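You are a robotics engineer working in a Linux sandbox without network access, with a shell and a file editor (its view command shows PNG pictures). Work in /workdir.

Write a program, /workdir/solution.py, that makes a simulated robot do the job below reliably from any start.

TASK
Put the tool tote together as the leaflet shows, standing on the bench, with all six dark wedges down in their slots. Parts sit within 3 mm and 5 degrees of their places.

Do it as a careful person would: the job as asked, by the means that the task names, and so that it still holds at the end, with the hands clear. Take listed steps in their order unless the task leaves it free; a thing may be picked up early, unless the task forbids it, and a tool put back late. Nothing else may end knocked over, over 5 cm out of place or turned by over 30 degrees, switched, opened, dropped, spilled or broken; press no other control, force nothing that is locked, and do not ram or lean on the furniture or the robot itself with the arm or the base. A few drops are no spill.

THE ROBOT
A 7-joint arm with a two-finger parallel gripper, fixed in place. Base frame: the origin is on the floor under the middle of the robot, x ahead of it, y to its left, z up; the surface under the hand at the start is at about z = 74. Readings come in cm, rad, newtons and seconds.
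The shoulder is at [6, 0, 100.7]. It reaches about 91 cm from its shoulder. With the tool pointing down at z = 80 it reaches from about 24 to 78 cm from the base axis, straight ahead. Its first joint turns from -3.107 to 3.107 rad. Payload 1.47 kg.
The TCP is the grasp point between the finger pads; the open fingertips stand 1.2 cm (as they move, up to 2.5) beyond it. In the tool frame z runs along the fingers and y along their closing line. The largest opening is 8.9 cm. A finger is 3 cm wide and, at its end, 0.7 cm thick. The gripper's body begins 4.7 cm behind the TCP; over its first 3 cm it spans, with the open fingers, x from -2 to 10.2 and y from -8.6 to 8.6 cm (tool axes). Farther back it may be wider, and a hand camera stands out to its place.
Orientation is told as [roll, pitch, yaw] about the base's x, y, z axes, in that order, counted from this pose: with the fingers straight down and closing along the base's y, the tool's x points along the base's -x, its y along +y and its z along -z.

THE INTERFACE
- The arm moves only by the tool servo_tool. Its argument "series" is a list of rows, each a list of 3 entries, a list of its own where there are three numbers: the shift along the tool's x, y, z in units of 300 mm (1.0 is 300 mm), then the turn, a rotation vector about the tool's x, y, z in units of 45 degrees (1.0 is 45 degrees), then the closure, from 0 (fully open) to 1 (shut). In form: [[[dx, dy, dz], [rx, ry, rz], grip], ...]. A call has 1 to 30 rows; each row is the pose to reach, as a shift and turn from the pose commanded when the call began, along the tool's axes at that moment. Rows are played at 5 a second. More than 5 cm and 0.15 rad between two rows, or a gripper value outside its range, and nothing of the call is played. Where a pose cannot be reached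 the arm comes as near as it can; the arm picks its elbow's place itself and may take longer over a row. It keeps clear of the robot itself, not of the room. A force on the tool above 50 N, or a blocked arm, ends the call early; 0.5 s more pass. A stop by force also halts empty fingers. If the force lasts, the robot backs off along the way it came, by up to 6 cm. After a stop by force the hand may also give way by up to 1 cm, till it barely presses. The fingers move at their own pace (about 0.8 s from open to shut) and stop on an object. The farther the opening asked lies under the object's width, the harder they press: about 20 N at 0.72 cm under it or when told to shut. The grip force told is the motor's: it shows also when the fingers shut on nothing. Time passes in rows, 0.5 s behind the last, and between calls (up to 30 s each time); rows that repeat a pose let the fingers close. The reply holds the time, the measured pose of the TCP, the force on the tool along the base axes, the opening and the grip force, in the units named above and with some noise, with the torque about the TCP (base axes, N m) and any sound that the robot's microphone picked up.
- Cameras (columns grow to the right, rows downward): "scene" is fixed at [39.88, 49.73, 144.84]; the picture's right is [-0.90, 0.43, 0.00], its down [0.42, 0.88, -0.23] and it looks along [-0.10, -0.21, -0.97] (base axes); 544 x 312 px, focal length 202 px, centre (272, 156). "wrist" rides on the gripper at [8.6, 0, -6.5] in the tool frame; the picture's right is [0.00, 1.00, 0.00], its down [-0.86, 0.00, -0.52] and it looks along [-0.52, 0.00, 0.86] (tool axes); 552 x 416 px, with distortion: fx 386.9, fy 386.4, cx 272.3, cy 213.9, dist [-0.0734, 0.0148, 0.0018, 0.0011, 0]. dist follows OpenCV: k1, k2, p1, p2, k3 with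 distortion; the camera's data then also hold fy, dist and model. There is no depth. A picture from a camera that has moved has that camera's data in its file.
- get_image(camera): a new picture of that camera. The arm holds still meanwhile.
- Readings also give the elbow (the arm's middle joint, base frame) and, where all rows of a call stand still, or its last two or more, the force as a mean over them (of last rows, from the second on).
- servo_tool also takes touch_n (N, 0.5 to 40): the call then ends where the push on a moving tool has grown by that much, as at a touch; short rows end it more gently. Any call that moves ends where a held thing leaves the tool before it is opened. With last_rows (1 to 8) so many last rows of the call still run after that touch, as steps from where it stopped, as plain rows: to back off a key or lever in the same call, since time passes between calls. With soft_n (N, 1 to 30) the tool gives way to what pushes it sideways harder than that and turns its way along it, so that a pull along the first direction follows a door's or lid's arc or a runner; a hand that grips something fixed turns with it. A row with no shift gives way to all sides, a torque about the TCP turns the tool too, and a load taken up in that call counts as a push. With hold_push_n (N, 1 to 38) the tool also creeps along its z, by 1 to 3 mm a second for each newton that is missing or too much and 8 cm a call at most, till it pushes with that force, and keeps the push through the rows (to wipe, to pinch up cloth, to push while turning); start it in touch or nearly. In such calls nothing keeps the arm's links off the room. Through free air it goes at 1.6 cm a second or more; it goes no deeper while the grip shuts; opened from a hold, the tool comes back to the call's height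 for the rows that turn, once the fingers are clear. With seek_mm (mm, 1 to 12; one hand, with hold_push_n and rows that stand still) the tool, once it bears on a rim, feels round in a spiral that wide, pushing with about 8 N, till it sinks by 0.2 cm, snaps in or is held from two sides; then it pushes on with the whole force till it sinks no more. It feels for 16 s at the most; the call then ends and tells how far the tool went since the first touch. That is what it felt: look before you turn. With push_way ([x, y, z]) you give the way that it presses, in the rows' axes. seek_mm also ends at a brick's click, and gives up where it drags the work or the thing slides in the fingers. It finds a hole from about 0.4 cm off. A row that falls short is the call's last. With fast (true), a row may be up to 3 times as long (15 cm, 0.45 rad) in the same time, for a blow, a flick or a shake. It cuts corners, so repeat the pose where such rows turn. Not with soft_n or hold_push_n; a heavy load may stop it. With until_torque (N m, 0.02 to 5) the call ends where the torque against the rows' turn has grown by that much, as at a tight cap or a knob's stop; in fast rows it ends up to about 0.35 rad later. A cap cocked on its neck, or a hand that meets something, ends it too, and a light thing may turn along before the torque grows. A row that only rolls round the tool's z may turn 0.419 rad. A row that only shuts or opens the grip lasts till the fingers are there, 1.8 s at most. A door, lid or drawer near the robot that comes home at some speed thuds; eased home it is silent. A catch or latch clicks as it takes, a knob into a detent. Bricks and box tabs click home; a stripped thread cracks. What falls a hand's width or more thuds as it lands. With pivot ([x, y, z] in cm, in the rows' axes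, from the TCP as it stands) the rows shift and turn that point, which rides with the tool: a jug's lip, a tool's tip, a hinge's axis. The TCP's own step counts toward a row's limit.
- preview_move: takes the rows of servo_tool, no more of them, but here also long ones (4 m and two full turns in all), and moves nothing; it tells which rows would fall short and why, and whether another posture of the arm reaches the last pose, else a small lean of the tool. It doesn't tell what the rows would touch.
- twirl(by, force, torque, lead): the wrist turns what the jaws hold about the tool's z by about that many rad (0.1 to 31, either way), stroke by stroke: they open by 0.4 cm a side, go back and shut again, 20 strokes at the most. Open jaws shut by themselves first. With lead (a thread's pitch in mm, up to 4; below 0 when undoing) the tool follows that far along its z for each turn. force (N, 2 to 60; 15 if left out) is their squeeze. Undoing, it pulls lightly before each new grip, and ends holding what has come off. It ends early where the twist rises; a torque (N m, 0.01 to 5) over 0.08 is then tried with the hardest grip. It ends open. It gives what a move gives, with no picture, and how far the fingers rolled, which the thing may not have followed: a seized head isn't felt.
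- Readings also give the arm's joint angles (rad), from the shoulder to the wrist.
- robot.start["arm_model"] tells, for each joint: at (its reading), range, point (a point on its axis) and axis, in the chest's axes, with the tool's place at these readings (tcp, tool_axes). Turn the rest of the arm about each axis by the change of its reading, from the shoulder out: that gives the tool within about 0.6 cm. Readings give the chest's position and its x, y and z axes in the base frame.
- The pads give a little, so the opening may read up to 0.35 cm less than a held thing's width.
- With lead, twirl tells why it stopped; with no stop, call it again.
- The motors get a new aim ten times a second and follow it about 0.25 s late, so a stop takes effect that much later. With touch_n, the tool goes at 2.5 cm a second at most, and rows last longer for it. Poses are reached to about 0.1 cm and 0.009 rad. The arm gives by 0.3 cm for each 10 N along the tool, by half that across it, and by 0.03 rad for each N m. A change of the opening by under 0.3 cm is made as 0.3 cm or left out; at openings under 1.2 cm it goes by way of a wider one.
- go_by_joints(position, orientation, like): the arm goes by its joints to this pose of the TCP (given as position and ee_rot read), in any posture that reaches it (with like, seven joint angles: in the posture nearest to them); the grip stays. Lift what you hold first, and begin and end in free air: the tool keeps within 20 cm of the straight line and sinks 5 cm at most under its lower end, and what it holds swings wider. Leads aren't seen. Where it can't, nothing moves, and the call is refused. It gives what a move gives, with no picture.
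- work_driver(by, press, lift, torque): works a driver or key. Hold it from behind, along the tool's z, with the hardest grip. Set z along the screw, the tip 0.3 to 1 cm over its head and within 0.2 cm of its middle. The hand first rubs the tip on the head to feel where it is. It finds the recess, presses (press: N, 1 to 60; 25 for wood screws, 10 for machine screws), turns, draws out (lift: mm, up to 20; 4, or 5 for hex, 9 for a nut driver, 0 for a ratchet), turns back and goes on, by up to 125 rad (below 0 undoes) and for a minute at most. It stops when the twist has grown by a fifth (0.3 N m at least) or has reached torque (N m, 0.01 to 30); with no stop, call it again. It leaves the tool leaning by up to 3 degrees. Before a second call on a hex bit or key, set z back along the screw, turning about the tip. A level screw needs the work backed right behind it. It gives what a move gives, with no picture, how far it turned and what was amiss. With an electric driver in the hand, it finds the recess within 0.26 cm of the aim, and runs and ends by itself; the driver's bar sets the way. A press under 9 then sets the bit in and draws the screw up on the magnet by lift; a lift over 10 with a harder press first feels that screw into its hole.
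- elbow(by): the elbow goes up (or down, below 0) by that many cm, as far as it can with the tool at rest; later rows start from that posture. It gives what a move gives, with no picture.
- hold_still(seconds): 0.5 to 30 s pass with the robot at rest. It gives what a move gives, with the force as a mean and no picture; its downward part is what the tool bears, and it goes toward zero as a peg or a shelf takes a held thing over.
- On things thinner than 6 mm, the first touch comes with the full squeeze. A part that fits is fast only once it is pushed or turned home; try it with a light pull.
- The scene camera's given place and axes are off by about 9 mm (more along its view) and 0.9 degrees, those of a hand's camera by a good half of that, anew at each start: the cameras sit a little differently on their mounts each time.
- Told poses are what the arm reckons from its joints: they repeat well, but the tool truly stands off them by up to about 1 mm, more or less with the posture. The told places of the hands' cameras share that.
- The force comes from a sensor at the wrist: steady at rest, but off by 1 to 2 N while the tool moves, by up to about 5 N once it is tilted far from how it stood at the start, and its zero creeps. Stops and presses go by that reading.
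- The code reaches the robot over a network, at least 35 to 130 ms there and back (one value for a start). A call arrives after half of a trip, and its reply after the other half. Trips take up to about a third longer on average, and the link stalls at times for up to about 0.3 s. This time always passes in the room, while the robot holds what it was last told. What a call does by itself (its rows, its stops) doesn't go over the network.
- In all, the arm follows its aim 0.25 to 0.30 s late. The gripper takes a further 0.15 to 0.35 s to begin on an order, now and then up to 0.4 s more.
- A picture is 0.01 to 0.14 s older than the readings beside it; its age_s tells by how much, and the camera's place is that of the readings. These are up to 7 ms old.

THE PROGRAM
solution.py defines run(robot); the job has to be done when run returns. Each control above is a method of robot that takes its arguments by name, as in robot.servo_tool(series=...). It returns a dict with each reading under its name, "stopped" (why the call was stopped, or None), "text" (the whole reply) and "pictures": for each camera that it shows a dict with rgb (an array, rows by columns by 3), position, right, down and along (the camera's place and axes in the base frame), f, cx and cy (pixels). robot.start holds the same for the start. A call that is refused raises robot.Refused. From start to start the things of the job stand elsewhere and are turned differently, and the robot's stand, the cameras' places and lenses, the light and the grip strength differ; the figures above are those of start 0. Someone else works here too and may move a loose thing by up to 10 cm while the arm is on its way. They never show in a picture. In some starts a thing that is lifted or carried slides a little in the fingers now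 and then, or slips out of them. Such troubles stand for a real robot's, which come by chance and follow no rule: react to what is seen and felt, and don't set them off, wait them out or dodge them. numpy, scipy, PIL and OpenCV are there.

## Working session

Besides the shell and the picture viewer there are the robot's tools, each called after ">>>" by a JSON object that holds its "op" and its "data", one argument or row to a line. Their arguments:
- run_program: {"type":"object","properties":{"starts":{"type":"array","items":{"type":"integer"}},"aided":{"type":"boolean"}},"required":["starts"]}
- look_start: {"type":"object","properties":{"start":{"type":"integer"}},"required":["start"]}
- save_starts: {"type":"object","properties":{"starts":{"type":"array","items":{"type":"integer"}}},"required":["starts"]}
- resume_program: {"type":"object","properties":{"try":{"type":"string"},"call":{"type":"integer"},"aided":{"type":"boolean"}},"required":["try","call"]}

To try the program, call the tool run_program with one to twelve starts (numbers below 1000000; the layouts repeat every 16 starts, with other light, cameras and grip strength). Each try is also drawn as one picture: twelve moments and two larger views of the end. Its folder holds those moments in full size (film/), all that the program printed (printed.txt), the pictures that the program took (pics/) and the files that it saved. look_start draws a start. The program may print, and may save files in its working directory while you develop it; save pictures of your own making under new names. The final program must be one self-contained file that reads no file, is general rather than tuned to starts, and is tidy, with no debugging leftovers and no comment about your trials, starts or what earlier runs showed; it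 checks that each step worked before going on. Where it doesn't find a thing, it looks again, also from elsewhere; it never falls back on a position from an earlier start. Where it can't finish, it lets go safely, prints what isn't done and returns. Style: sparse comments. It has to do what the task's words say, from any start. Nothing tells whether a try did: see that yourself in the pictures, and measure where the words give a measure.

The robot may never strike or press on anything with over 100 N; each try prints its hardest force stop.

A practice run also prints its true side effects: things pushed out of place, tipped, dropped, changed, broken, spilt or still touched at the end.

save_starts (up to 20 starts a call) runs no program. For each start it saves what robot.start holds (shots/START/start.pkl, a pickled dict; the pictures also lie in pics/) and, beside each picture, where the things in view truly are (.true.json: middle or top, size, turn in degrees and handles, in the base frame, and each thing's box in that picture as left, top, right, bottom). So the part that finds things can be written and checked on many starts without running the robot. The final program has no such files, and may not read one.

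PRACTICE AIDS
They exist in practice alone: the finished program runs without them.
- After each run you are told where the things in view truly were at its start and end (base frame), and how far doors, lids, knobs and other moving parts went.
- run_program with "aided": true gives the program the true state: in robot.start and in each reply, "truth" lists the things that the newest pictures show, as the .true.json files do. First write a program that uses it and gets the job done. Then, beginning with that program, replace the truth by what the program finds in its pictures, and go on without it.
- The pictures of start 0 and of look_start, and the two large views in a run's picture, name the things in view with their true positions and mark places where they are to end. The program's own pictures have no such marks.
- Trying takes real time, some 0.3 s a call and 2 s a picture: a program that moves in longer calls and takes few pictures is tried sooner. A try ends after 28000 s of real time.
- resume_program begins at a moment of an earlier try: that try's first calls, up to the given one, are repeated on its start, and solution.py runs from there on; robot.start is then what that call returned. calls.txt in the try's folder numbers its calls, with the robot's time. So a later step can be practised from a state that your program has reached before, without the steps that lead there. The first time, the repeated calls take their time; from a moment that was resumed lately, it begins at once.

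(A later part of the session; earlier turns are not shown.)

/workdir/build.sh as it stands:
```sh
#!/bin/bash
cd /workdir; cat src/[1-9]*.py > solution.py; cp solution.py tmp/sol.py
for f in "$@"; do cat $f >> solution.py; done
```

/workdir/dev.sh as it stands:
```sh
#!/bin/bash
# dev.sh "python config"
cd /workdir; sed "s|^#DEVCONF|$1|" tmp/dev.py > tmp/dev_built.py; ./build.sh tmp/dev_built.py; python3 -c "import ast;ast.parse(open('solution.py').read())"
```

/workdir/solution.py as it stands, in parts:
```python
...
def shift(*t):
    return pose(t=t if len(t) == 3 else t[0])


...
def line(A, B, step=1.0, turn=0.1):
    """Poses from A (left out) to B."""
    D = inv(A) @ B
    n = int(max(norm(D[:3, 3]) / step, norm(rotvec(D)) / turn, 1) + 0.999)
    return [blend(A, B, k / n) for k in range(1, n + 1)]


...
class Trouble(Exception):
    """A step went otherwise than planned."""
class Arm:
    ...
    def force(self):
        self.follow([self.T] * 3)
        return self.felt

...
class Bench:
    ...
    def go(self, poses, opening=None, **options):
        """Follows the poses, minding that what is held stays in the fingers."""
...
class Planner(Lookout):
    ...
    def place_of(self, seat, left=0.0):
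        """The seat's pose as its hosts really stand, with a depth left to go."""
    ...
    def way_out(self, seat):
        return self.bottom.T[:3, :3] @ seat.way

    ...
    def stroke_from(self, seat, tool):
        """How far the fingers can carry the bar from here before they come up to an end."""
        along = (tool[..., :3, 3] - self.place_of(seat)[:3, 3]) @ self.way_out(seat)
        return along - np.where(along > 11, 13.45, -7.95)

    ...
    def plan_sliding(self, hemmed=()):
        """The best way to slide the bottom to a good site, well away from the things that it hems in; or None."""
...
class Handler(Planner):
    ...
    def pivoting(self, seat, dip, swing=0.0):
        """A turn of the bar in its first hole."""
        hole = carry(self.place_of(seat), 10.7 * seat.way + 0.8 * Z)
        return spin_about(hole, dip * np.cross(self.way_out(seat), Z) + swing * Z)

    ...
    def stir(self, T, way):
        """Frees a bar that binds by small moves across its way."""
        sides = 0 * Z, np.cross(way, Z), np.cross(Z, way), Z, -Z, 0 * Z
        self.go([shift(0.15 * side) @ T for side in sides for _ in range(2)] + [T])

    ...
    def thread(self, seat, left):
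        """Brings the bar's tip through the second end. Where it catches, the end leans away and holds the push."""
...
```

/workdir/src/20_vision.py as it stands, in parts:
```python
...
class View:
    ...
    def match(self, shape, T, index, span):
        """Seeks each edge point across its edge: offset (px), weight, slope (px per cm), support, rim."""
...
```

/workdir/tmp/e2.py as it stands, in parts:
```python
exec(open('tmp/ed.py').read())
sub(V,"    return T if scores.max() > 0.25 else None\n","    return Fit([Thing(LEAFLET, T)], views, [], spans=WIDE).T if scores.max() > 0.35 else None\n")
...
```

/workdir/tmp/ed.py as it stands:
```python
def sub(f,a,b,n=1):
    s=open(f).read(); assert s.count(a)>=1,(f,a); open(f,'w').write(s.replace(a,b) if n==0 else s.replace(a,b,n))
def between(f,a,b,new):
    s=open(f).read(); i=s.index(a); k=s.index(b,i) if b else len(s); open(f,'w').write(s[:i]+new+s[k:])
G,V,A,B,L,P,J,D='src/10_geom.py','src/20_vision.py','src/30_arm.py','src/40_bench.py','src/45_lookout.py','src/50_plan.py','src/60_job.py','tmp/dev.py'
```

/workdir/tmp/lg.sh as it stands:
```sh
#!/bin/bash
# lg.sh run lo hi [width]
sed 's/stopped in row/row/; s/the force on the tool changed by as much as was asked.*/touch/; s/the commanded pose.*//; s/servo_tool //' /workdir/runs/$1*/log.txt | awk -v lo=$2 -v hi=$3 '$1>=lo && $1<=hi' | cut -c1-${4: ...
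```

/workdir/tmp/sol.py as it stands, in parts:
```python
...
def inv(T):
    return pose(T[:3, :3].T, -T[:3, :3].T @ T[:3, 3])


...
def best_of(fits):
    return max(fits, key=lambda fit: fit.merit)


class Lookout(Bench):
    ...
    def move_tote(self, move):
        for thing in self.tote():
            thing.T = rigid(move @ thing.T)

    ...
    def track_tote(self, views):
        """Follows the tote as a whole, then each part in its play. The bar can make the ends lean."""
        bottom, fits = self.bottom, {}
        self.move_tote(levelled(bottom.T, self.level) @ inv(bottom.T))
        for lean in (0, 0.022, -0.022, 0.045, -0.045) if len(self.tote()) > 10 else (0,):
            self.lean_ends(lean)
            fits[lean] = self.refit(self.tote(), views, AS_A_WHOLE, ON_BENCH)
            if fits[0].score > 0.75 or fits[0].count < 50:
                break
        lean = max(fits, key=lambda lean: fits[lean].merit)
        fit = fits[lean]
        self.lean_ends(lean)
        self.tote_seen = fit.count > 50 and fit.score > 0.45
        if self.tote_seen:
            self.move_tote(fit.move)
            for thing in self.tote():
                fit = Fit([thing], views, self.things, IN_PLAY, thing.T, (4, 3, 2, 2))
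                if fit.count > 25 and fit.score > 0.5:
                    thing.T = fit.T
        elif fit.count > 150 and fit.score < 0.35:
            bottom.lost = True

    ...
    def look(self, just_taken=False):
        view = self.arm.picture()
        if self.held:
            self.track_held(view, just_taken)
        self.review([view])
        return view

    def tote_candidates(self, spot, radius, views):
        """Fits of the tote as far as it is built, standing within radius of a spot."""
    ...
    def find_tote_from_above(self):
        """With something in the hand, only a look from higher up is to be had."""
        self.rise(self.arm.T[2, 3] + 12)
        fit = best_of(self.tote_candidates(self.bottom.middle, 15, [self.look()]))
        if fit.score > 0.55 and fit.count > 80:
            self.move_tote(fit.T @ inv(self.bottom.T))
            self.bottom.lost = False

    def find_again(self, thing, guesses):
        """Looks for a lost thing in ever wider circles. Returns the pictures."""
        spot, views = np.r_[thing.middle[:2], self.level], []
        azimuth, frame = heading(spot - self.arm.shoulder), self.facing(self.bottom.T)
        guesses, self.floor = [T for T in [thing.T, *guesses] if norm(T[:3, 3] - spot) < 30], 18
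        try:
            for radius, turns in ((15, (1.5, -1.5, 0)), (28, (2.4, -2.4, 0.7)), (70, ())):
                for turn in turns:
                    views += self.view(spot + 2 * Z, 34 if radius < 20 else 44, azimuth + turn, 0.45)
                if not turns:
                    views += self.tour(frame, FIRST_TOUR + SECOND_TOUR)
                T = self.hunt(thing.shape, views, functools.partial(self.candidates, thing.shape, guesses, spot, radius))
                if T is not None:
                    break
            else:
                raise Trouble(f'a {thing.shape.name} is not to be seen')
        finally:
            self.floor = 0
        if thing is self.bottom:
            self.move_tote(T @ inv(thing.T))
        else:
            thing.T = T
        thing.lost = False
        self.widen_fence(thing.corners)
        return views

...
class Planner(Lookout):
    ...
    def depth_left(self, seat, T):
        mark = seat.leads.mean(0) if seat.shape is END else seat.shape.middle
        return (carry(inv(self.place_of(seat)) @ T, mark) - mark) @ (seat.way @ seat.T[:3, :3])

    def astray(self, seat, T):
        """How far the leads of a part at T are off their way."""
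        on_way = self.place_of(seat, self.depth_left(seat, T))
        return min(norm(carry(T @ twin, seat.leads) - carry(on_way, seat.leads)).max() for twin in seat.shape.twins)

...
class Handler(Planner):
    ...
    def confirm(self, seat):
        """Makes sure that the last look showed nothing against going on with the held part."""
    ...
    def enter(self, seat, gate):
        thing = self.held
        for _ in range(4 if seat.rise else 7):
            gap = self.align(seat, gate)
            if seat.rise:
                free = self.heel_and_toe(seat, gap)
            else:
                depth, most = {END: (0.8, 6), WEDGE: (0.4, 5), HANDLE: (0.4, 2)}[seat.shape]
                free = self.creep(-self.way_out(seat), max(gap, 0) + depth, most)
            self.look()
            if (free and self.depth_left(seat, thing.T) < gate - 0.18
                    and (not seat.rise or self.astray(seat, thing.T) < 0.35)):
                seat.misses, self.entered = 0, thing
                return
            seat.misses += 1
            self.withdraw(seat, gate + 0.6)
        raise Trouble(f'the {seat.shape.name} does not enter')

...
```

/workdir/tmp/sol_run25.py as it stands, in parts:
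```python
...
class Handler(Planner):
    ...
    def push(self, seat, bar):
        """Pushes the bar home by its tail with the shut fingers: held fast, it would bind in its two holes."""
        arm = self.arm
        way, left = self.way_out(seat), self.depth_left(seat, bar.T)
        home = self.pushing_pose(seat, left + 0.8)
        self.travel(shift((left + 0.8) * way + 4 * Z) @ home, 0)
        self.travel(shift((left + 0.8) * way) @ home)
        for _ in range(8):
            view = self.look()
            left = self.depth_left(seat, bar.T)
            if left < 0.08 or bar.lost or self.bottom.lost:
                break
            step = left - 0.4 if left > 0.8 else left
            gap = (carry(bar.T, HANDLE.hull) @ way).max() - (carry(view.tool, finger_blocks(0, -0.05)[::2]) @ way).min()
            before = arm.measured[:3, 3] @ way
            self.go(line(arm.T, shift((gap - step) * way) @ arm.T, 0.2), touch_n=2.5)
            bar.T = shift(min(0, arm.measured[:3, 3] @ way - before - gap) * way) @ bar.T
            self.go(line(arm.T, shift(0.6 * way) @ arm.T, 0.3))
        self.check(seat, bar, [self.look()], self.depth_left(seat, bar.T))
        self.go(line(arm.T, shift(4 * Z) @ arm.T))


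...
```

```bash
cd /workdir && bash tmp/lg.sh 028_start234 60 165 200
```

```text
  65 look held 0.60/75 d[-0.24, -0.0, -0.02] r[0.0, -0.003, -0.0] tote 0.00/4 [39.88, 39.66, 73.88]  
  72   creep False steps 5 of 2.5 F [0.0, 0.1, 0.2, 0.0, 0.1, 0.9]
  75 look  tote 0.29/21 [39.88, 39.66, 73.88]  
  75 == next end done 0 clock 196.9 cpu 70
  75 take end [59.9, 31.9, 82.1] G [0.0, 0.0, 16.65] tilt 0.0 w 1.4 goal 0.0
  80 look  tote 0.04/83 [39.88, 39.66, 73.88]  
  83 look held 0.83/289 d[-0.02, -0.0, 0.1] r[0.0, -0.003, 0.002] tote 0.07/88 [39.88, 39.66, 73.88]  
  83   opening 1.4
  83   route low 12 6 top 8.0
  86 look held 0.85/289 d[-0.03, -0.0, 0.1] r[0.002, -0.003, 0.004] left 6.37 miss [[-0.5, 8.9, 80.2], [0.5, 8.9, 80.3]] rot [-0.002, -0.002, 0.017] tote 0.53/104 [41.1, 40.97, 73.88]  
  86   route short 0 6 top 7.0
  88 look held 0.85/289 d[-0.02, -0.02, 0.09] r[-0.013, -0.008, 0.002] left 6.47 miss [[0.0, -0.3, 26.7], [-0.0, -0.3, 26.7]] rot [0.0, 0.033, -0.001] tote 0.07/102 [41.1, 40.97, 73.88]  
  88 align 4.0 0
  93   creep False steps 3 of 0.7 F [21.3, 21.6, 22.6, 23.7]
  94 look held 0.11/326 d[-0.02, -0.02, 0.09] r[-0.013, -0.008, 0.002] left 5.00 miss [[0.3, -5.1, 13.9], [-0.3, -5.1, 15.1]] rot [-0.023, 0.023, -0.011] tote 0.04/105 [41.1, 40.97, 73.88]  
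  94 TROUBLE the tote has moved
  95 look held 0.11/326 d[-0.02, -0.02, 0.09] r[-0.013, -0.008, 0.002] left 5.01 miss [[0.3, -5.3, 13.8], [-0.3, -5.3, 15.0]] rot [-0.023, 0.024, -0.011] tote 0.04/105 [41.1, 40.97, 73.88]  ['bottom']
  97 look held 0.72/350 d[-0.05, 0.02, 0.1] r[0.01, -0.009, 0.002] left 8.13 miss [[0.0, 14.8, 114.4], [-0.0, 14.8, 114.5]] rot [-0.001, -0.039, -0.0] tote 0.74/85 [41.26, 40.73, 73.88]  ['bottom']
  97 from above True [43.72, 38.81, 73.88]
  97 set_down
  97   route short 0 10 top 10.9
  99 look held 0.70/279 d[-0.06, 0.02, 0.09] r[0.008, -0.009, 0.001] left 4.33 miss [[-0.0, 15.4, 20.5], [0.0, 15.4, 20.4]] rot [0.003, -0.019, 0.0] tote 0.45/101 [43.72, 38.81, 73.88]  
 112   creep False steps 11 of 2.5 F [-1.7, -1.7, -1.8, -1.8, -1.6, -1.5, -1.5, -1.5, -1.6, -1.6, -1.6, 0.0]
 115 look  tote 0.46/104 [43.74, 38.79, 73.88]  
 115 == next end done 0 clock 268.0 cpu 78
 115 take end [55.1, 28.1, 82.1] G [0.0, 0.0, 16.65] tilt 0.0 w 1.4 goal 0.0
 117 look  tote 0.46/104 [43.73, 38.78, 73.88]  
 120 look held 0.86/281 d[-0.07, 0.01, -0.03] r[0.004, 0.002, 0.0] tote 0.38/117 [43.73, 38.78, 73.88]  
 120   opening 1.4
 120   route short 0 3 top 2.2
 121 look held 0.86/281 d[-0.07, 0.01, -0.04] r[0.004, 0.002, 0.001] left 4.87 miss [[-0.0, 14.3, 0.2], [0.0, 14.3, 0.4]] rot [-0.004, -0.0, 0.002] tote 0.38/117 [43.73, 38.78, 73.88]  
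 121   route OLD 11 4 top 7.0
 125 look held 0.88/291 d[-0.08, 0.01, -0.03] r[0.004, 0.002, 0.002] left 5.80 miss [[0.0, -0.4, 21.3], [-0.0, -0.4, 21.5]] rot [-0.002, -0.001, -0.0] tote 0.39/106 [43.73, 38.78, 73.88]  
 125 align 4.0 0
 130   creep False steps 3 of 0.7 F [-2.0, -2.0, -1.6, 1.3]
 131 look held 0.85/281 d[-0.07, 0.01, -0.04] r[0.004, 0.002, 0.001] left 4.28 miss [[-0.1, -0.8, 0.3], [0.1, -0.8, 0.5]] rot [-0.003, 0.0, 0.004] tote 0.45/97 [43.73, 38.78, 73.88]  
 131 TROUBLE the tote has moved
 132 look held 0.85/281 d[-0.07, 0.01, -0.04] r[0.004, 0.002, 0.0] left 4.28 miss [[-0.1, -0.7, 0.4], [0.1, -0.7, 0.5]] rot [-0.003, 0.0, 0.005] tote 0.43/97 [43.73, 38.78, 73.88]  ['bottom']
 134 look held 0.81/290 d[-0.09, 0.01, -0.02] r[0.005, 0.001, 0.002] left 8.92 miss [[-0.1, 18.2, 119.2], [0.1, 18.2, 119.3]] rot [-0.002, -0.0, 0.002] tote 0.38/82 [43.73, 38.78, 73.88]  ['bottom']
 134 from above False [43.73, 38.78, 73.88]
 134 set_down
 134   route short 0 10 top 11.0
 136 look held 0.86/290 d[-0.08, 0.01, -0.02] r[0.004, 0.001, 0.002] left 8.95 miss [[-0.1, 17.8, 24.9], [0.1, 17.8, 24.9]] rot [-0.001, 0.0, 0.003] tote 0.32/94 [43.73, 38.78, 73.88]  ['bottom']
 144   creep False steps 6 of 2.5 F [-2.0, -1.9, -1.9, -1.9, -1.9, -1.8, 0.9]
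 147 look  tote 0.36/89 [43.73, 38.78, 73.88]  ['bottom']
 147 == next end done 0 clock 320.9 cpu 86
 147 find bottom [43.7, 38.8, 75.9]
 157   cand [(0.87, 624, [41.6, 40.5, 75.9], [0.0, 0.0, 1.0]), (0.53, 568, [39.6, 42.1, 75.9], [-0.0, 0.0, 1.0]), (0.28, 662, [46.8, 36.4, 75.9], [0.0, 0.0, 1.0])] cpu 87
 157   found [41.6, 40.5, 75.9] up [0.0, 0.0, 1.0]
 157 take end [58.2, 25.3, 82.1] G [0.0, 0.0, 16.05] tilt 0.0 w 1.4 goal 0.0
 161 look  tote 0.84/81 [41.53, 40.49, 73.87]  
 164 look held 0.83/294 d[0.07, -0.0, -0.13] r[-0.001, 0.005, -0.0] tote 0.77/77 [41.54, 40.48, 73.87]  
 164   opening 1.4
 164   route low 12 5 top 7.8
```

```bash
cd /workdir && cat > tmp/b14.py <<'EOF'
import glob,re,collections
low=[];pre=[]
for d in sorted(glob.glob('runs/02[68]_*')):
    try: L=open(d+'/log.txt').read().splitlines()
    except: continue
    for i,l in enumerate(L):
        m=re.match(r'\s*(\d+) look .*tote (\d\.\d+)/(\d+)',l)
        if not m: continue
        s,c=float(m[2]),int(m[3])
        if s<0.3 and c>45: low.append((d[-3:],int(m[1]),s,c))
        if i+1<len(L) and re.match(r'\s*\d+ align',L[i+1]) and (s<0.5 or c<70): pre.append((d[-3:],int(m[1]),s,c,L[i+1].split()[2:]))
print(low); print(pre)
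EOF
python3 tmp/b14.py; bash tmp/lg.sh 028_start241 850 945 200
```

```text
[('230', 262, 0.19, 46), ('234', 33, 0.03, 58), ('234', 56, 0.04, 78), ('234', 80, 0.04, 83), ('234', 83, 0.07, 88), ('234', 88, 0.07, 102), ('234', 94, 0.04, 105), ('234', 95, 0.04, 105), ('242', 659, 0.11, 49), ('242', 945, 0.05, 217)]
[('234', 88, 0.07, 102, ['4.0', '0']), ('234', 125, 0.39, 106, ['4.0', '0'])]
 850 look  tote 0.85/193 [55.2, 33.12, 73.9]  
 850 check True False [0.09, 0.02, -0.0] [-0.0, 0.0, -0.002]
 850 == next divider done 8 clock 1804.4 cpu 241
 850 take divider [32.6, 57.6, 76.0] G [-0.0, 0.0, 2.85] tilt 0.0 w 1.2 goal 0.0
 854 look  tote 0.00/0 [55.2, 33.12, 73.98]  
 857 look held 0.88/128 d[0.03, 0.04, -0.11] r[-0.001, 0.003, 0.006] tote 0.00/0 [55.2, 33.12, 73.98]  
 857   opening 1.21
 857   route low 46 4 top 12.0
 861 look held 0.85/128 d[0.03, 0.04, -0.11] r[0.001, 0.003, 0.002] left 7.67 miss [[-5.3, 5.8, -0.1], [-5.2, 5.8, 0.1]] rot [-0.002, -0.002, 0.0] tote 0.64/416 [55.17, 33.04, 74.01]  
 861   route short 0 3 top 10.9
 863 look held 0.82/128 d[0.03, 0.04, -0.11] r[0.002, 0.003, 0.002] left 4.78 miss [[-5.0, 0.3, -0.1], [-5.0, 0.3, 0.1]] rot [-0.002, -0.002, 0.0] tote 0.73/326 [55.19, 33.04, 74.0]  
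 863 align 4.0 0
 865 look held 0.80/128 d[0.03, 0.04, -0.11] r[0.001, 0.003, 0.002] left 4.47 miss [[-0.4, -1.2, -2.9], [-0.7, -1.1, 3.0]] rot [-0.055, 0.004, -0.003] tote 0.77/290 [55.17, 33.02, 74.0]  
 867 look held 0.81/128 d[0.03, 0.04, -0.11] r[0.002, 0.003, 0.002] left 4.63 miss [[-0.5, -1.9, -3.2], [-0.0, -1.7, 3.3]] rot [-0.061, -0.001, 0.004] tote 0.76/290 [55.18, 33.03, 73.98]  
 869 look held 0.81/128 d[0.03, 0.04, -0.11] r[0.001, 0.003, 0.002] left 4.57 miss [[0.4, -1.3, -2.9], [-0.1, -1.2, 2.9]] rot [-0.054, -0.002, -0.004] tote 0.78/307 [55.17, 33.03, 73.99]  
 876   creep False steps 6 of 0.63 F [-0.1, -0.0, -0.1, -0.0, -0.1, 1.1, 2.0]
 877 look held 0.82/128 d[0.03, 0.04, -0.11] r[0.001, 0.003, 0.002] left 4.04 miss [[-0.2, -1.3, -2.7], [-0.6, -1.1, 2.8]] rot [-0.051, -0.001, -0.003] tote 0.76/250 [55.19, 33.03, 73.99]  
 877 withdraw
 878 align 4.0 1
 880 look held 0.82/128 d[0.03, 0.04, -0.11] r[0.001, 0.003, 0.001] left 4.48 miss [[0.0, -1.0, -3.2], [-0.2, -0.8, 3.2]] rot [-0.06, 0.004, -0.003] tote 0.81/292 [55.21, 33.02, 74.0]  
 886   creep True steps 5 of 0.54 F [-0.2, -0.2, -0.1, -0.2, -0.2, -0.2]
 890   creep False steps 3 of 0.4 F [0.7, 0.7, 0.6, 2.3]
 896   creep True steps 5 of 0.54 F [0.3, 1.0, 1.1, 1.0, 1.1, 1.0]
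 898 look held 0.83/126 d[0.03, 0.04, -0.11] r[0.002, 0.003, 0.002] left 3.82 miss [[0.2, 0.1, -0.0], [-1.0, 0.1, 0.0]] rot [-0.0, 0.003, -0.011] tote 0.77/243 [55.1, 32.97, 73.96]  
 898 withdraw
 899 align 4.0 2
 901 look held 0.80/128 d[0.03, 0.04, -0.11] r[0.001, 0.003, 0.002] left 4.48 miss [[0.4, -0.2, -2.9], [0.4, -0.1, 2.9]] rot [-0.055, 0.003, 0.0] tote 0.74/336 [55.09, 32.96, 73.99]  
 903 look held 0.82/128 d[0.03, 0.04, -0.11] r[0.001, 0.003, 0.002] left 4.54 miss [[0.2, -1.4, -3.2], [0.3, -1.2, 3.2]] rot [-0.06, -0.004, 0.001] tote 0.77/313 [55.13, 32.97, 73.97]  
 905 look held 0.82/128 d[0.03, 0.04, -0.11] r[0.001, 0.003, 0.002] left 4.54 miss [[1.0, -1.5, -3.1], [0.8, -1.3, 3.2]] rot [-0.059, 0.002, -0.003] tote 0.80/327 [55.12, 32.98, 73.97]  
 907 look held 0.80/128 d[0.03, 0.04, -0.11] r[0.002, 0.003, 0.002] left 4.57 miss [[1.0, -1.2, -3.1], [0.9, -1.0, 3.1]] rot [-0.058, -0.001, -0.001] tote 0.82/329 [55.11, 32.96, 73.98]  
 914   creep True steps 6 of 0.63 F [-0.2, -0.2, -0.2, -0.2, -0.1, -0.0, 0.0]
 919   creep False steps 4 of 0.4 F [1.1, 0.7, 0.7, 1.1, 3.2]
 923   creep False steps 3 of 0.54 F [1.8, 3.1, 4.5, 5.4]
 924 look held 0.81/128 d[0.03, 0.04, -0.1] r[0.001, 0.003, 0.002] left 4.07 miss [[0.8, 1.5, -3.1], [0.6, 1.6, 3.2]] rot [-0.059, -0.001, -0.002] tote 0.76/302 [55.11, 32.95, 73.98]  
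 924 withdraw
 925 align 4.0 3
 927 look held 0.79/128 d[0.03, 0.04, -0.1] r[0.001, 0.003, 0.002] left 4.53 miss [[-1.2, -0.6, -2.8], [-1.5, -0.5, 2.9]] rot [-0.054, 0.003, -0.003] tote 0.80/358 [55.07, 32.94, 73.98]  
 929 look held 0.78/128 d[0.03, 0.04, -0.1] r[0.001, 0.003, 0.002] left 4.61 miss [[-0.5, -1.0, -3.0], [0.2, -0.8, 3.1]] rot [-0.057, 0.003, 0.007] tote 0.78/357 [55.06, 32.92, 73.97]  
 931 look held 0.79/128 d[0.03, 0.04, -0.1] r[0.001, 0.003, 0.002] left 4.50 miss [[-0.6, -1.0, -3.1], [-0.7, -0.8, 3.2]] rot [-0.059, -0.004, -0.001] tote 0.79/315 [55.07, 32.94, 73.96]  
 937   creep False steps 5 of 0.56 F [-0.2, -0.3, -0.3, -0.3, -0.2, 1.1]
 938 look held 0.80/128 d[0.03, 0.04, -0.1] r[0.0, 0.003, 0.002] left 4.09 miss [[-0.4, -1.0, -3.0], [-0.7, -0.8, 3.1]] rot [-0.057, -0.004, -0.003] tote 0.77/285 [55.06, 32.94, 73.97]  
 938 withdraw
 939 TROUBLE the divider does not enter
 940 look held 0.79/128 d[0.03, 0.04, -0.1] r[0.001, 0.003, 0.002] left 4.86 miss [[-0.8, -1.0, -3.1], [-1.0, -0.8, 3.1]] rot [-0.058, -0.005, -0.002] tote 0.81/366 [55.03, 32.93, 73.96]  
 940 set_down
 940   route low 54 1 top 12.7
```

```bash
cd /workdir && cat > tmp/e1.py <<'EOF'
exec(open('tmp/ed.py').read())
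sub(L,'''        elif fit.count > 150 and fit.score < 0.35:''','''        elif fit.count > 55 and fit.score < (0.35 if fit.count > 150 else 0.15):''')
between(L,'''        fit = best_of(self.tote_candidates(self.bottom.middle, 15''','''    def find_again''','''        view = self.look()
        if not self.tote_seen:
            fit = best_of(self.tote_candidates(self.bottom.middle, 15, [view]))
            if fit.score > 0.55 and fit.count > 80:
                self.move_tote(fit.T @ inv(self.bottom.T))

''')
sub(J,'''                self.look()
                self.confirm(seat)
            home''','''                self.look()
                self.bottom.lost |= descend and not self.tote_seen
                self.confirm(seat)
            home''')
sub(J,'''            if (free and self.depth_left(seat, thing.T) < gate - 0.18
                    and (not seat.rise or self.astray(seat, thing.T) < 0.35)):''','''            inside = gate - self.depth_left(seat, thing.T)
            if free and (inside > 0.08 and self.astray(seat, thing.T) < 0.35 if seat.rise else inside > 0.18):''')
EOF
python3 tmp/e1.py;  bash tmp/lg.sh 028_start243 660 760 200
```

```text
 660 look held 0.69/114 d[0.02, -0.0, -0.15] r[-0.0, -0.004, 0.003] left 18.00 miss [[-0.0, -0.2, -0.4]] rot [-0.002, 0.021, -0.002] tote 0.89/48 [51.01, 37.41, 73.79] [-0.0, -0.0] 
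 662   force [0.45, 1.39, -0.95] [-0.24, -0.01, -0.02]
 663 look held 0.73/114 d[-0.03, -0.01, -0.15] r[-0.0, -0.005, 0.003] left 14.86 miss [[-0.1, 0.6, -1.8]] rot [-0.005, 0.028, 0.004] tote 0.91/105 [51.04, 37.45, 73.78] [0.0, -0.0] 
 664   ! row 7: touch
 665   force [-0.04, 0.82, -0.44] [-0.23, -0.04, -0.05]
 666   force [-0.11, 0.99, -0.56] [-0.21, -0.0, -0.04]
 667 look held 0.76/113 d[0.02, -0.01, -0.16] r[-0.0, -0.005, 0.003] left 14.03 miss [[-0.1, 0.6, -1.9]] rot [-0.005, 0.027, 0.005] tote 0.75/127 [50.96, 37.45, 73.8] [0.0, 0.0] 
 668   ! row 3: touch
 669   force [0.62, 1.94, 1.5] [-0.18, -0.15, -0.0]
 670   force [0.24, 1.65, 1.81] [-0.2, -0.15, -0.0]
 671 look held 0.76/114 d[-0.03, -0.01, -0.16] r[-0.0, -0.005, 0.003] left 14.01 miss [[-0.1, -0.3, -2.1]] rot [-0.0, 0.028, -0.004] tote 0.80/135 [50.98, 37.42, 73.79] [0.0, -0.0] 
 672   ! row 5: touch
 673   force [-0.03, 2.01, 1.88] [-0.26, -0.13, 0.02]
 674   force [-0.1, 1.81, 2.0] [-0.26, -0.13, 0.02]
 675 look held 0.76/112 d[0.0, -0.01, -0.15] r[-0.0, -0.005, 0.003] left 13.89 miss [[-0.1, -0.2, -2.5]] rot [0.003, 0.028, -0.002] tote 0.80/143 [50.92, 37.45, 73.78] [0.0, 0.0] 
 676   ! row 4: touch
 677   force [-0.07, 2.05, 2.97] [-0.23, -0.26, 0.03]
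 678   force [-0.14, 2.1, 3.2] [-0.23, -0.25, 0.03]
 679 look held 0.77/112 d[0.01, -0.01, -0.15] r[-0.0, -0.006, 0.003] left 13.65 miss [[-0.1, 0.2, -2.9]] rot [0.002, 0.029, 0.0] tote 0.79/149 [50.91, 37.48, 73.78] [0.0, 0.0] 
 680   ! row 5: touch
 681   force [0.18, 1.48, -0.36] [-0.28, 0.0, -0.0]
 682   force [0.08, 1.71, -0.56] [-0.28, 0.07, 0.01]
 683 look held 0.76/114 d[0.02, -0.01, -0.15] r[-0.0, -0.007, 0.003] left 13.68 miss [[-0.1, 0.2, -3.4]] rot [0.003, 0.033, 0.001] tote 0.78/159 [50.94, 37.47, 73.8] [0.022, 0.022] 
 684   ! row 7: touch
 685   force [0.61, 1.85, -0.74] [-0.25, 0.09, 0.02]
 686   force [0.45, 1.85, -0.95] [-0.24, 0.06, 0.02]
 687 look held 0.79/114 d[0.02, -0.01, -0.15] r[-0.0, -0.008, 0.002] left 12.47 miss [[-0.1, 0.1, -3.5]] rot [0.003, 0.031, 0.001] tote 0.76/173 [50.85, 37.52, 73.78] [0.0, -0.0] 
 688   ! row 4: touch
 689   force [0.22, 1.75, 0.7] [-0.29, -0.04, 0.02]
 690   force [0.0, 1.6, 1.54] [-0.27, -0.05, -0.0]
 691 look held 0.80/112 d[0.0, -0.01, -0.14] r[-0.0, -0.009, 0.002] left 12.26 miss [[-0.1, 0.3, -3.1]] rot [0.002, 0.027, 0.001] tote 0.75/176 [50.83, 37.54, 73.79] [0.0, 0.0] 
 692   ! row 7: touch
 693   force [-0.59, 1.82, 3.09] [-0.2, -0.1, 0.02]
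 694   force [-0.79, 1.81, 3.31] [-0.22, -0.12, 0.02]
 695 look held 0.81/112 d[-0.0, -0.01, -0.15] r[-0.0, -0.009, 0.002] left 12.23 miss [[-0.1, 0.1, -2.9]] rot [-0.007, 0.027, -0.001] tote 0.66/208 [50.8, 37.55, 73.87] [0.045, 0.045] 
 696   ! row 6: touch
 697   force [-0.41, 2.42, 2.89] [-0.21, -0.08, 0.04]
 698   force [-0.67, 2.22, 3.15] [-0.18, -0.07, 0.04]
 699 look held 0.81/114 d[0.02, -0.01, -0.14] r[-0.0, -0.009, 0.002] left 12.00 miss [[-0.1, 0.2, -3.3]] rot [0.001, 0.028, 0.001] tote 0.68/194 [50.82, 37.56, 73.84] [0.045, 0.045] 
 700   ! row 3: touch
 701   force [-0.49, 2.27, 2.92] [-0.19, -0.1, 0.04]
 702   force [-0.73, 2.23, 3.15] [-0.23, -0.09, 0.04]
 703 look held 0.82/113 d[0.01, -0.01, -0.15] r[-0.0, -0.009, 0.002] left 12.04 miss [[-0.1, -0.1, -3.3]] rot [0.001, 0.029, -0.001] tote 0.70/194 [50.82, 37.53, 73.83] [0.045, 0.045] 
 704   ! row 2: touch
 705   force [-0.41, 2.51, 4.45] [-0.16, -0.19, 0.06]
 706   force [-0.46, 2.36, 4.79] [-0.18, -0.18, 0.06]
 707 look held 0.82/114 d[0.02, -0.01, -0.14] r[-0.0, -0.009, 0.002] left 11.93 miss [[-0.1, 0.3, -3.4]] rot [-0.004, 0.029, 0.001] tote 0.74/182 [50.76, 37.59, 73.82] [0.022, 0.022] 
 707 TROUBLE the handle bar sticks
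 710 look  bar left 11.91 tote 0.63/243 [50.78, 37.57, 73.76] [0.022, 0.022] 
 710 check False False [-11.68, 0.06, -0.0] [-0.001, -0.004, -0.003]
 710 == next handle bar done 10 clock 1277.8 cpu 172
 710 take handle bar [59.7, 30.0, 88.0] G [4.5, 0.0, 2.25] tilt 0.0 w 2.4 goal 4.6
 713 look  bar left 11.90 tote 0.60/451 [50.79, 37.52, 73.79] [0.021, 0.022] 
 716 look held 0.91/83 d[0.0, -0.01, -0.01] r[-0.0, -0.001, -0.003] tote 0.72/381 [50.77, 37.51, 73.84] [0.021, 0.022] 
 716   opening 2.4
 716 feed 4.7
 717   force [0.23, 1.04, -0.29] [-0.24, 0.06, 0.01]
 719   force [0.3, 1.52, -0.35] [-0.24, 0.06, 0.01]
 720 look held 0.87/87 d[0.01, -0.01, -0.02] r[-0.0, -0.003, -0.002] left 8.89 miss [[-0.0, 0.5, -3.9]] rot [0.004, 0.022, 0.001] tote 0.67/482 [50.78, 37.5, 73.88] [0.021, 0.022] 
 722   force [0.12, 1.73, -0.59] [-0.22, 0.05, -0.0]
 723 look held 0.87/123 d[0.0, -0.01, -0.03] r[-0.0, -0.002, -0.001] left 5.49 miss [[-0.1, -0.0, -5.5]] rot [0.0, 0.029, 0.002] tote 0.66/336 [50.86, 37.45, 73.85] [0.0, 0.0] 
 725   force [0.16, 1.85, -0.54] [-0.28, 0.05, 0.0]
 726 look held 0.85/123 d[0.01, -0.01, -0.03] r[-0.0, -0.003, -0.001] left 5.13 miss [[-0.1, -0.0, -5.7]] rot [0.0, 0.03, 0.002] tote 0.77/352 [50.49, 37.75, 73.83] [0.0, 0.0] 
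 728   force [0.35, 1.72, -0.48] [-0.24, 0.05, 0.02]
 729 look held 0.88/123 d[0.01, -0.01, -0.03] r[-0.0, -0.003, -0.001] left 4.69 miss [[-0.1, 0.4, -5.8]] rot [0.0, 0.029, 0.002] tote 0.77/362 [50.5, 37.76, 73.82] [0.0, 0.0] 
 732   lengthwise -0.71 0.78 0.84
 732 look  bar left 5.38 tote 0.74/322 [50.52, 37.77, 73.8] [0.0, 0.0] 
 732   lengthwise -1.86 0.47 0.55
 732   lengthwise -0.42 0.82 0.88
 732 check False False [-5.22, 0.02, -0.36] [-0.006, 0.06, 0.003]
 732 == next handle bar done 10 clock 1318.7 cpu 184
 732 take handle bar [54.4, 34.4, 87.6] G [7.5, 0.0, 1.75] tilt 0.06 w 2.4 goal 2.6
 737   lengthwise 0.42 0.8 0.88
 737 look  bar left 4.67 tote 0.87/459 [50.5, 37.76, 73.78] [-0.0, -0.0] 
 740 look held 0.90/68 d[-0.1, -0.0, 0.02] r[-0.0, -0.001, 0.001] tote 0.85/263 [50.51, 37.75, 73.79] [-0.0, -0.0] 
 740   opening 2.36
 740 feed 4.7
 741   force [1.22, 1.38, 0.19] [-0.23, 0.1, 0.04]
 741 thread
 741 withdraw
 742 align 4.0 0
 744 look held 0.92/78 d[-0.1, -0.0, 0.02] r[-0.0, -0.002, 0.002] left 4.13 miss [[-0.0, 0.9, -1.2]] rot [-0.0, 0.007, 0.004] tote 0.88/565 [50.58, 37.66, 73.83] [0.0, 0.0] 
 746 look held 0.92/82 d[-0.1, -0.0, 0.02] r[-0.0, -0.003, 0.002] left 4.29 miss [[-0.0, -0.5, 0.0]] rot [0.004, 0.001, -0.001] tote 0.84/537 [50.56, 37.66, 73.82] [-0.0, 0.0] 
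 748 look held 0.91/82 d[-0.1, -0.0, 0.02] r[-0.0, -0.003, 0.001] left 4.29 miss [[-0.0, -0.1, -0.0]] rot [-0.0, 0.001, -0.001] tote 0.84/541 [50.55, 37.68, 73.81] [0.0, -0.0] 
 749   force [-0.13, 1.29, -0.11] [-0.25, 0.2, 0.06]
 756   creep True steps 7 of 0.69 F [0.1, -0.3, -0.1, -0.2, -0.2, -0.0, -0.4, -0.3]
 757 look held 0.91/69 d[-0.09, -0.0, 0.01] r[-0.0, -0.001, -0.0] left 3.58 miss [[-0.0, 0.2, 0.4]] rot [-0.001, -0.003, 0.0] tote 0.88/561 [50.57, 37.7, 73.8] [-0.0, -0.0] 
 758   force [0.25, 1.19, -0.57] [-0.23, 0.17, 0.07]
```

```bash
cd /workdir && cat > tmp/e1.py <<'EOF'
exec(open('tmp/ed.py').read())
between(J,'''        An end that it rubs leans over and binds it''','''    def thread(''','''        An end that it rubs leans over and binds it: so it goes tip down, and gives way to the hole's walls.
        """
        arm, bar, way = self.arm, self.held, self.way_out(seat)
        rest, ease, snags = arm.force(), np.zeros(3), 0
        while True:
            now = self.depth_left(seat, bar.T)
            stride = min(3, now - left, self.stroke_from(seat, arm.T))
            if stride < 0.3:
                return
            if snags > 6 or self.bottom.lost:
                raise Trouble('the handle bar sticks')
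            start, goal = (shift(ease) @ self.pivoting(seat, 0.03) @ self.place_of(seat, depth) @ inv(self.hold)
                           for depth in (now, now - stride))
            self.go(line(arm.T, start, 0.4) + line(start, goal, 0.25), touch_n=2.5)
            push = arm.force() - rest
            if abs(push[2]) > 1.5:
                ease = np.clip(ease + 0.02 * push[2] * Z, -0.15, 0.15)
            if push @ way > 1.5:
                self.stir(shift(0.5 * way) @ arm.T, way)
            self.look()
            snags += self.depth_left(seat, bar.T) > now - 0.5

''')
EOF
python3 tmp/e1.py; ./dev.sh "MAX_TROUBLE=12"; python3 -c "import ast;ast.parse(open('solution.py').read())"
```

```text
(no output)
```

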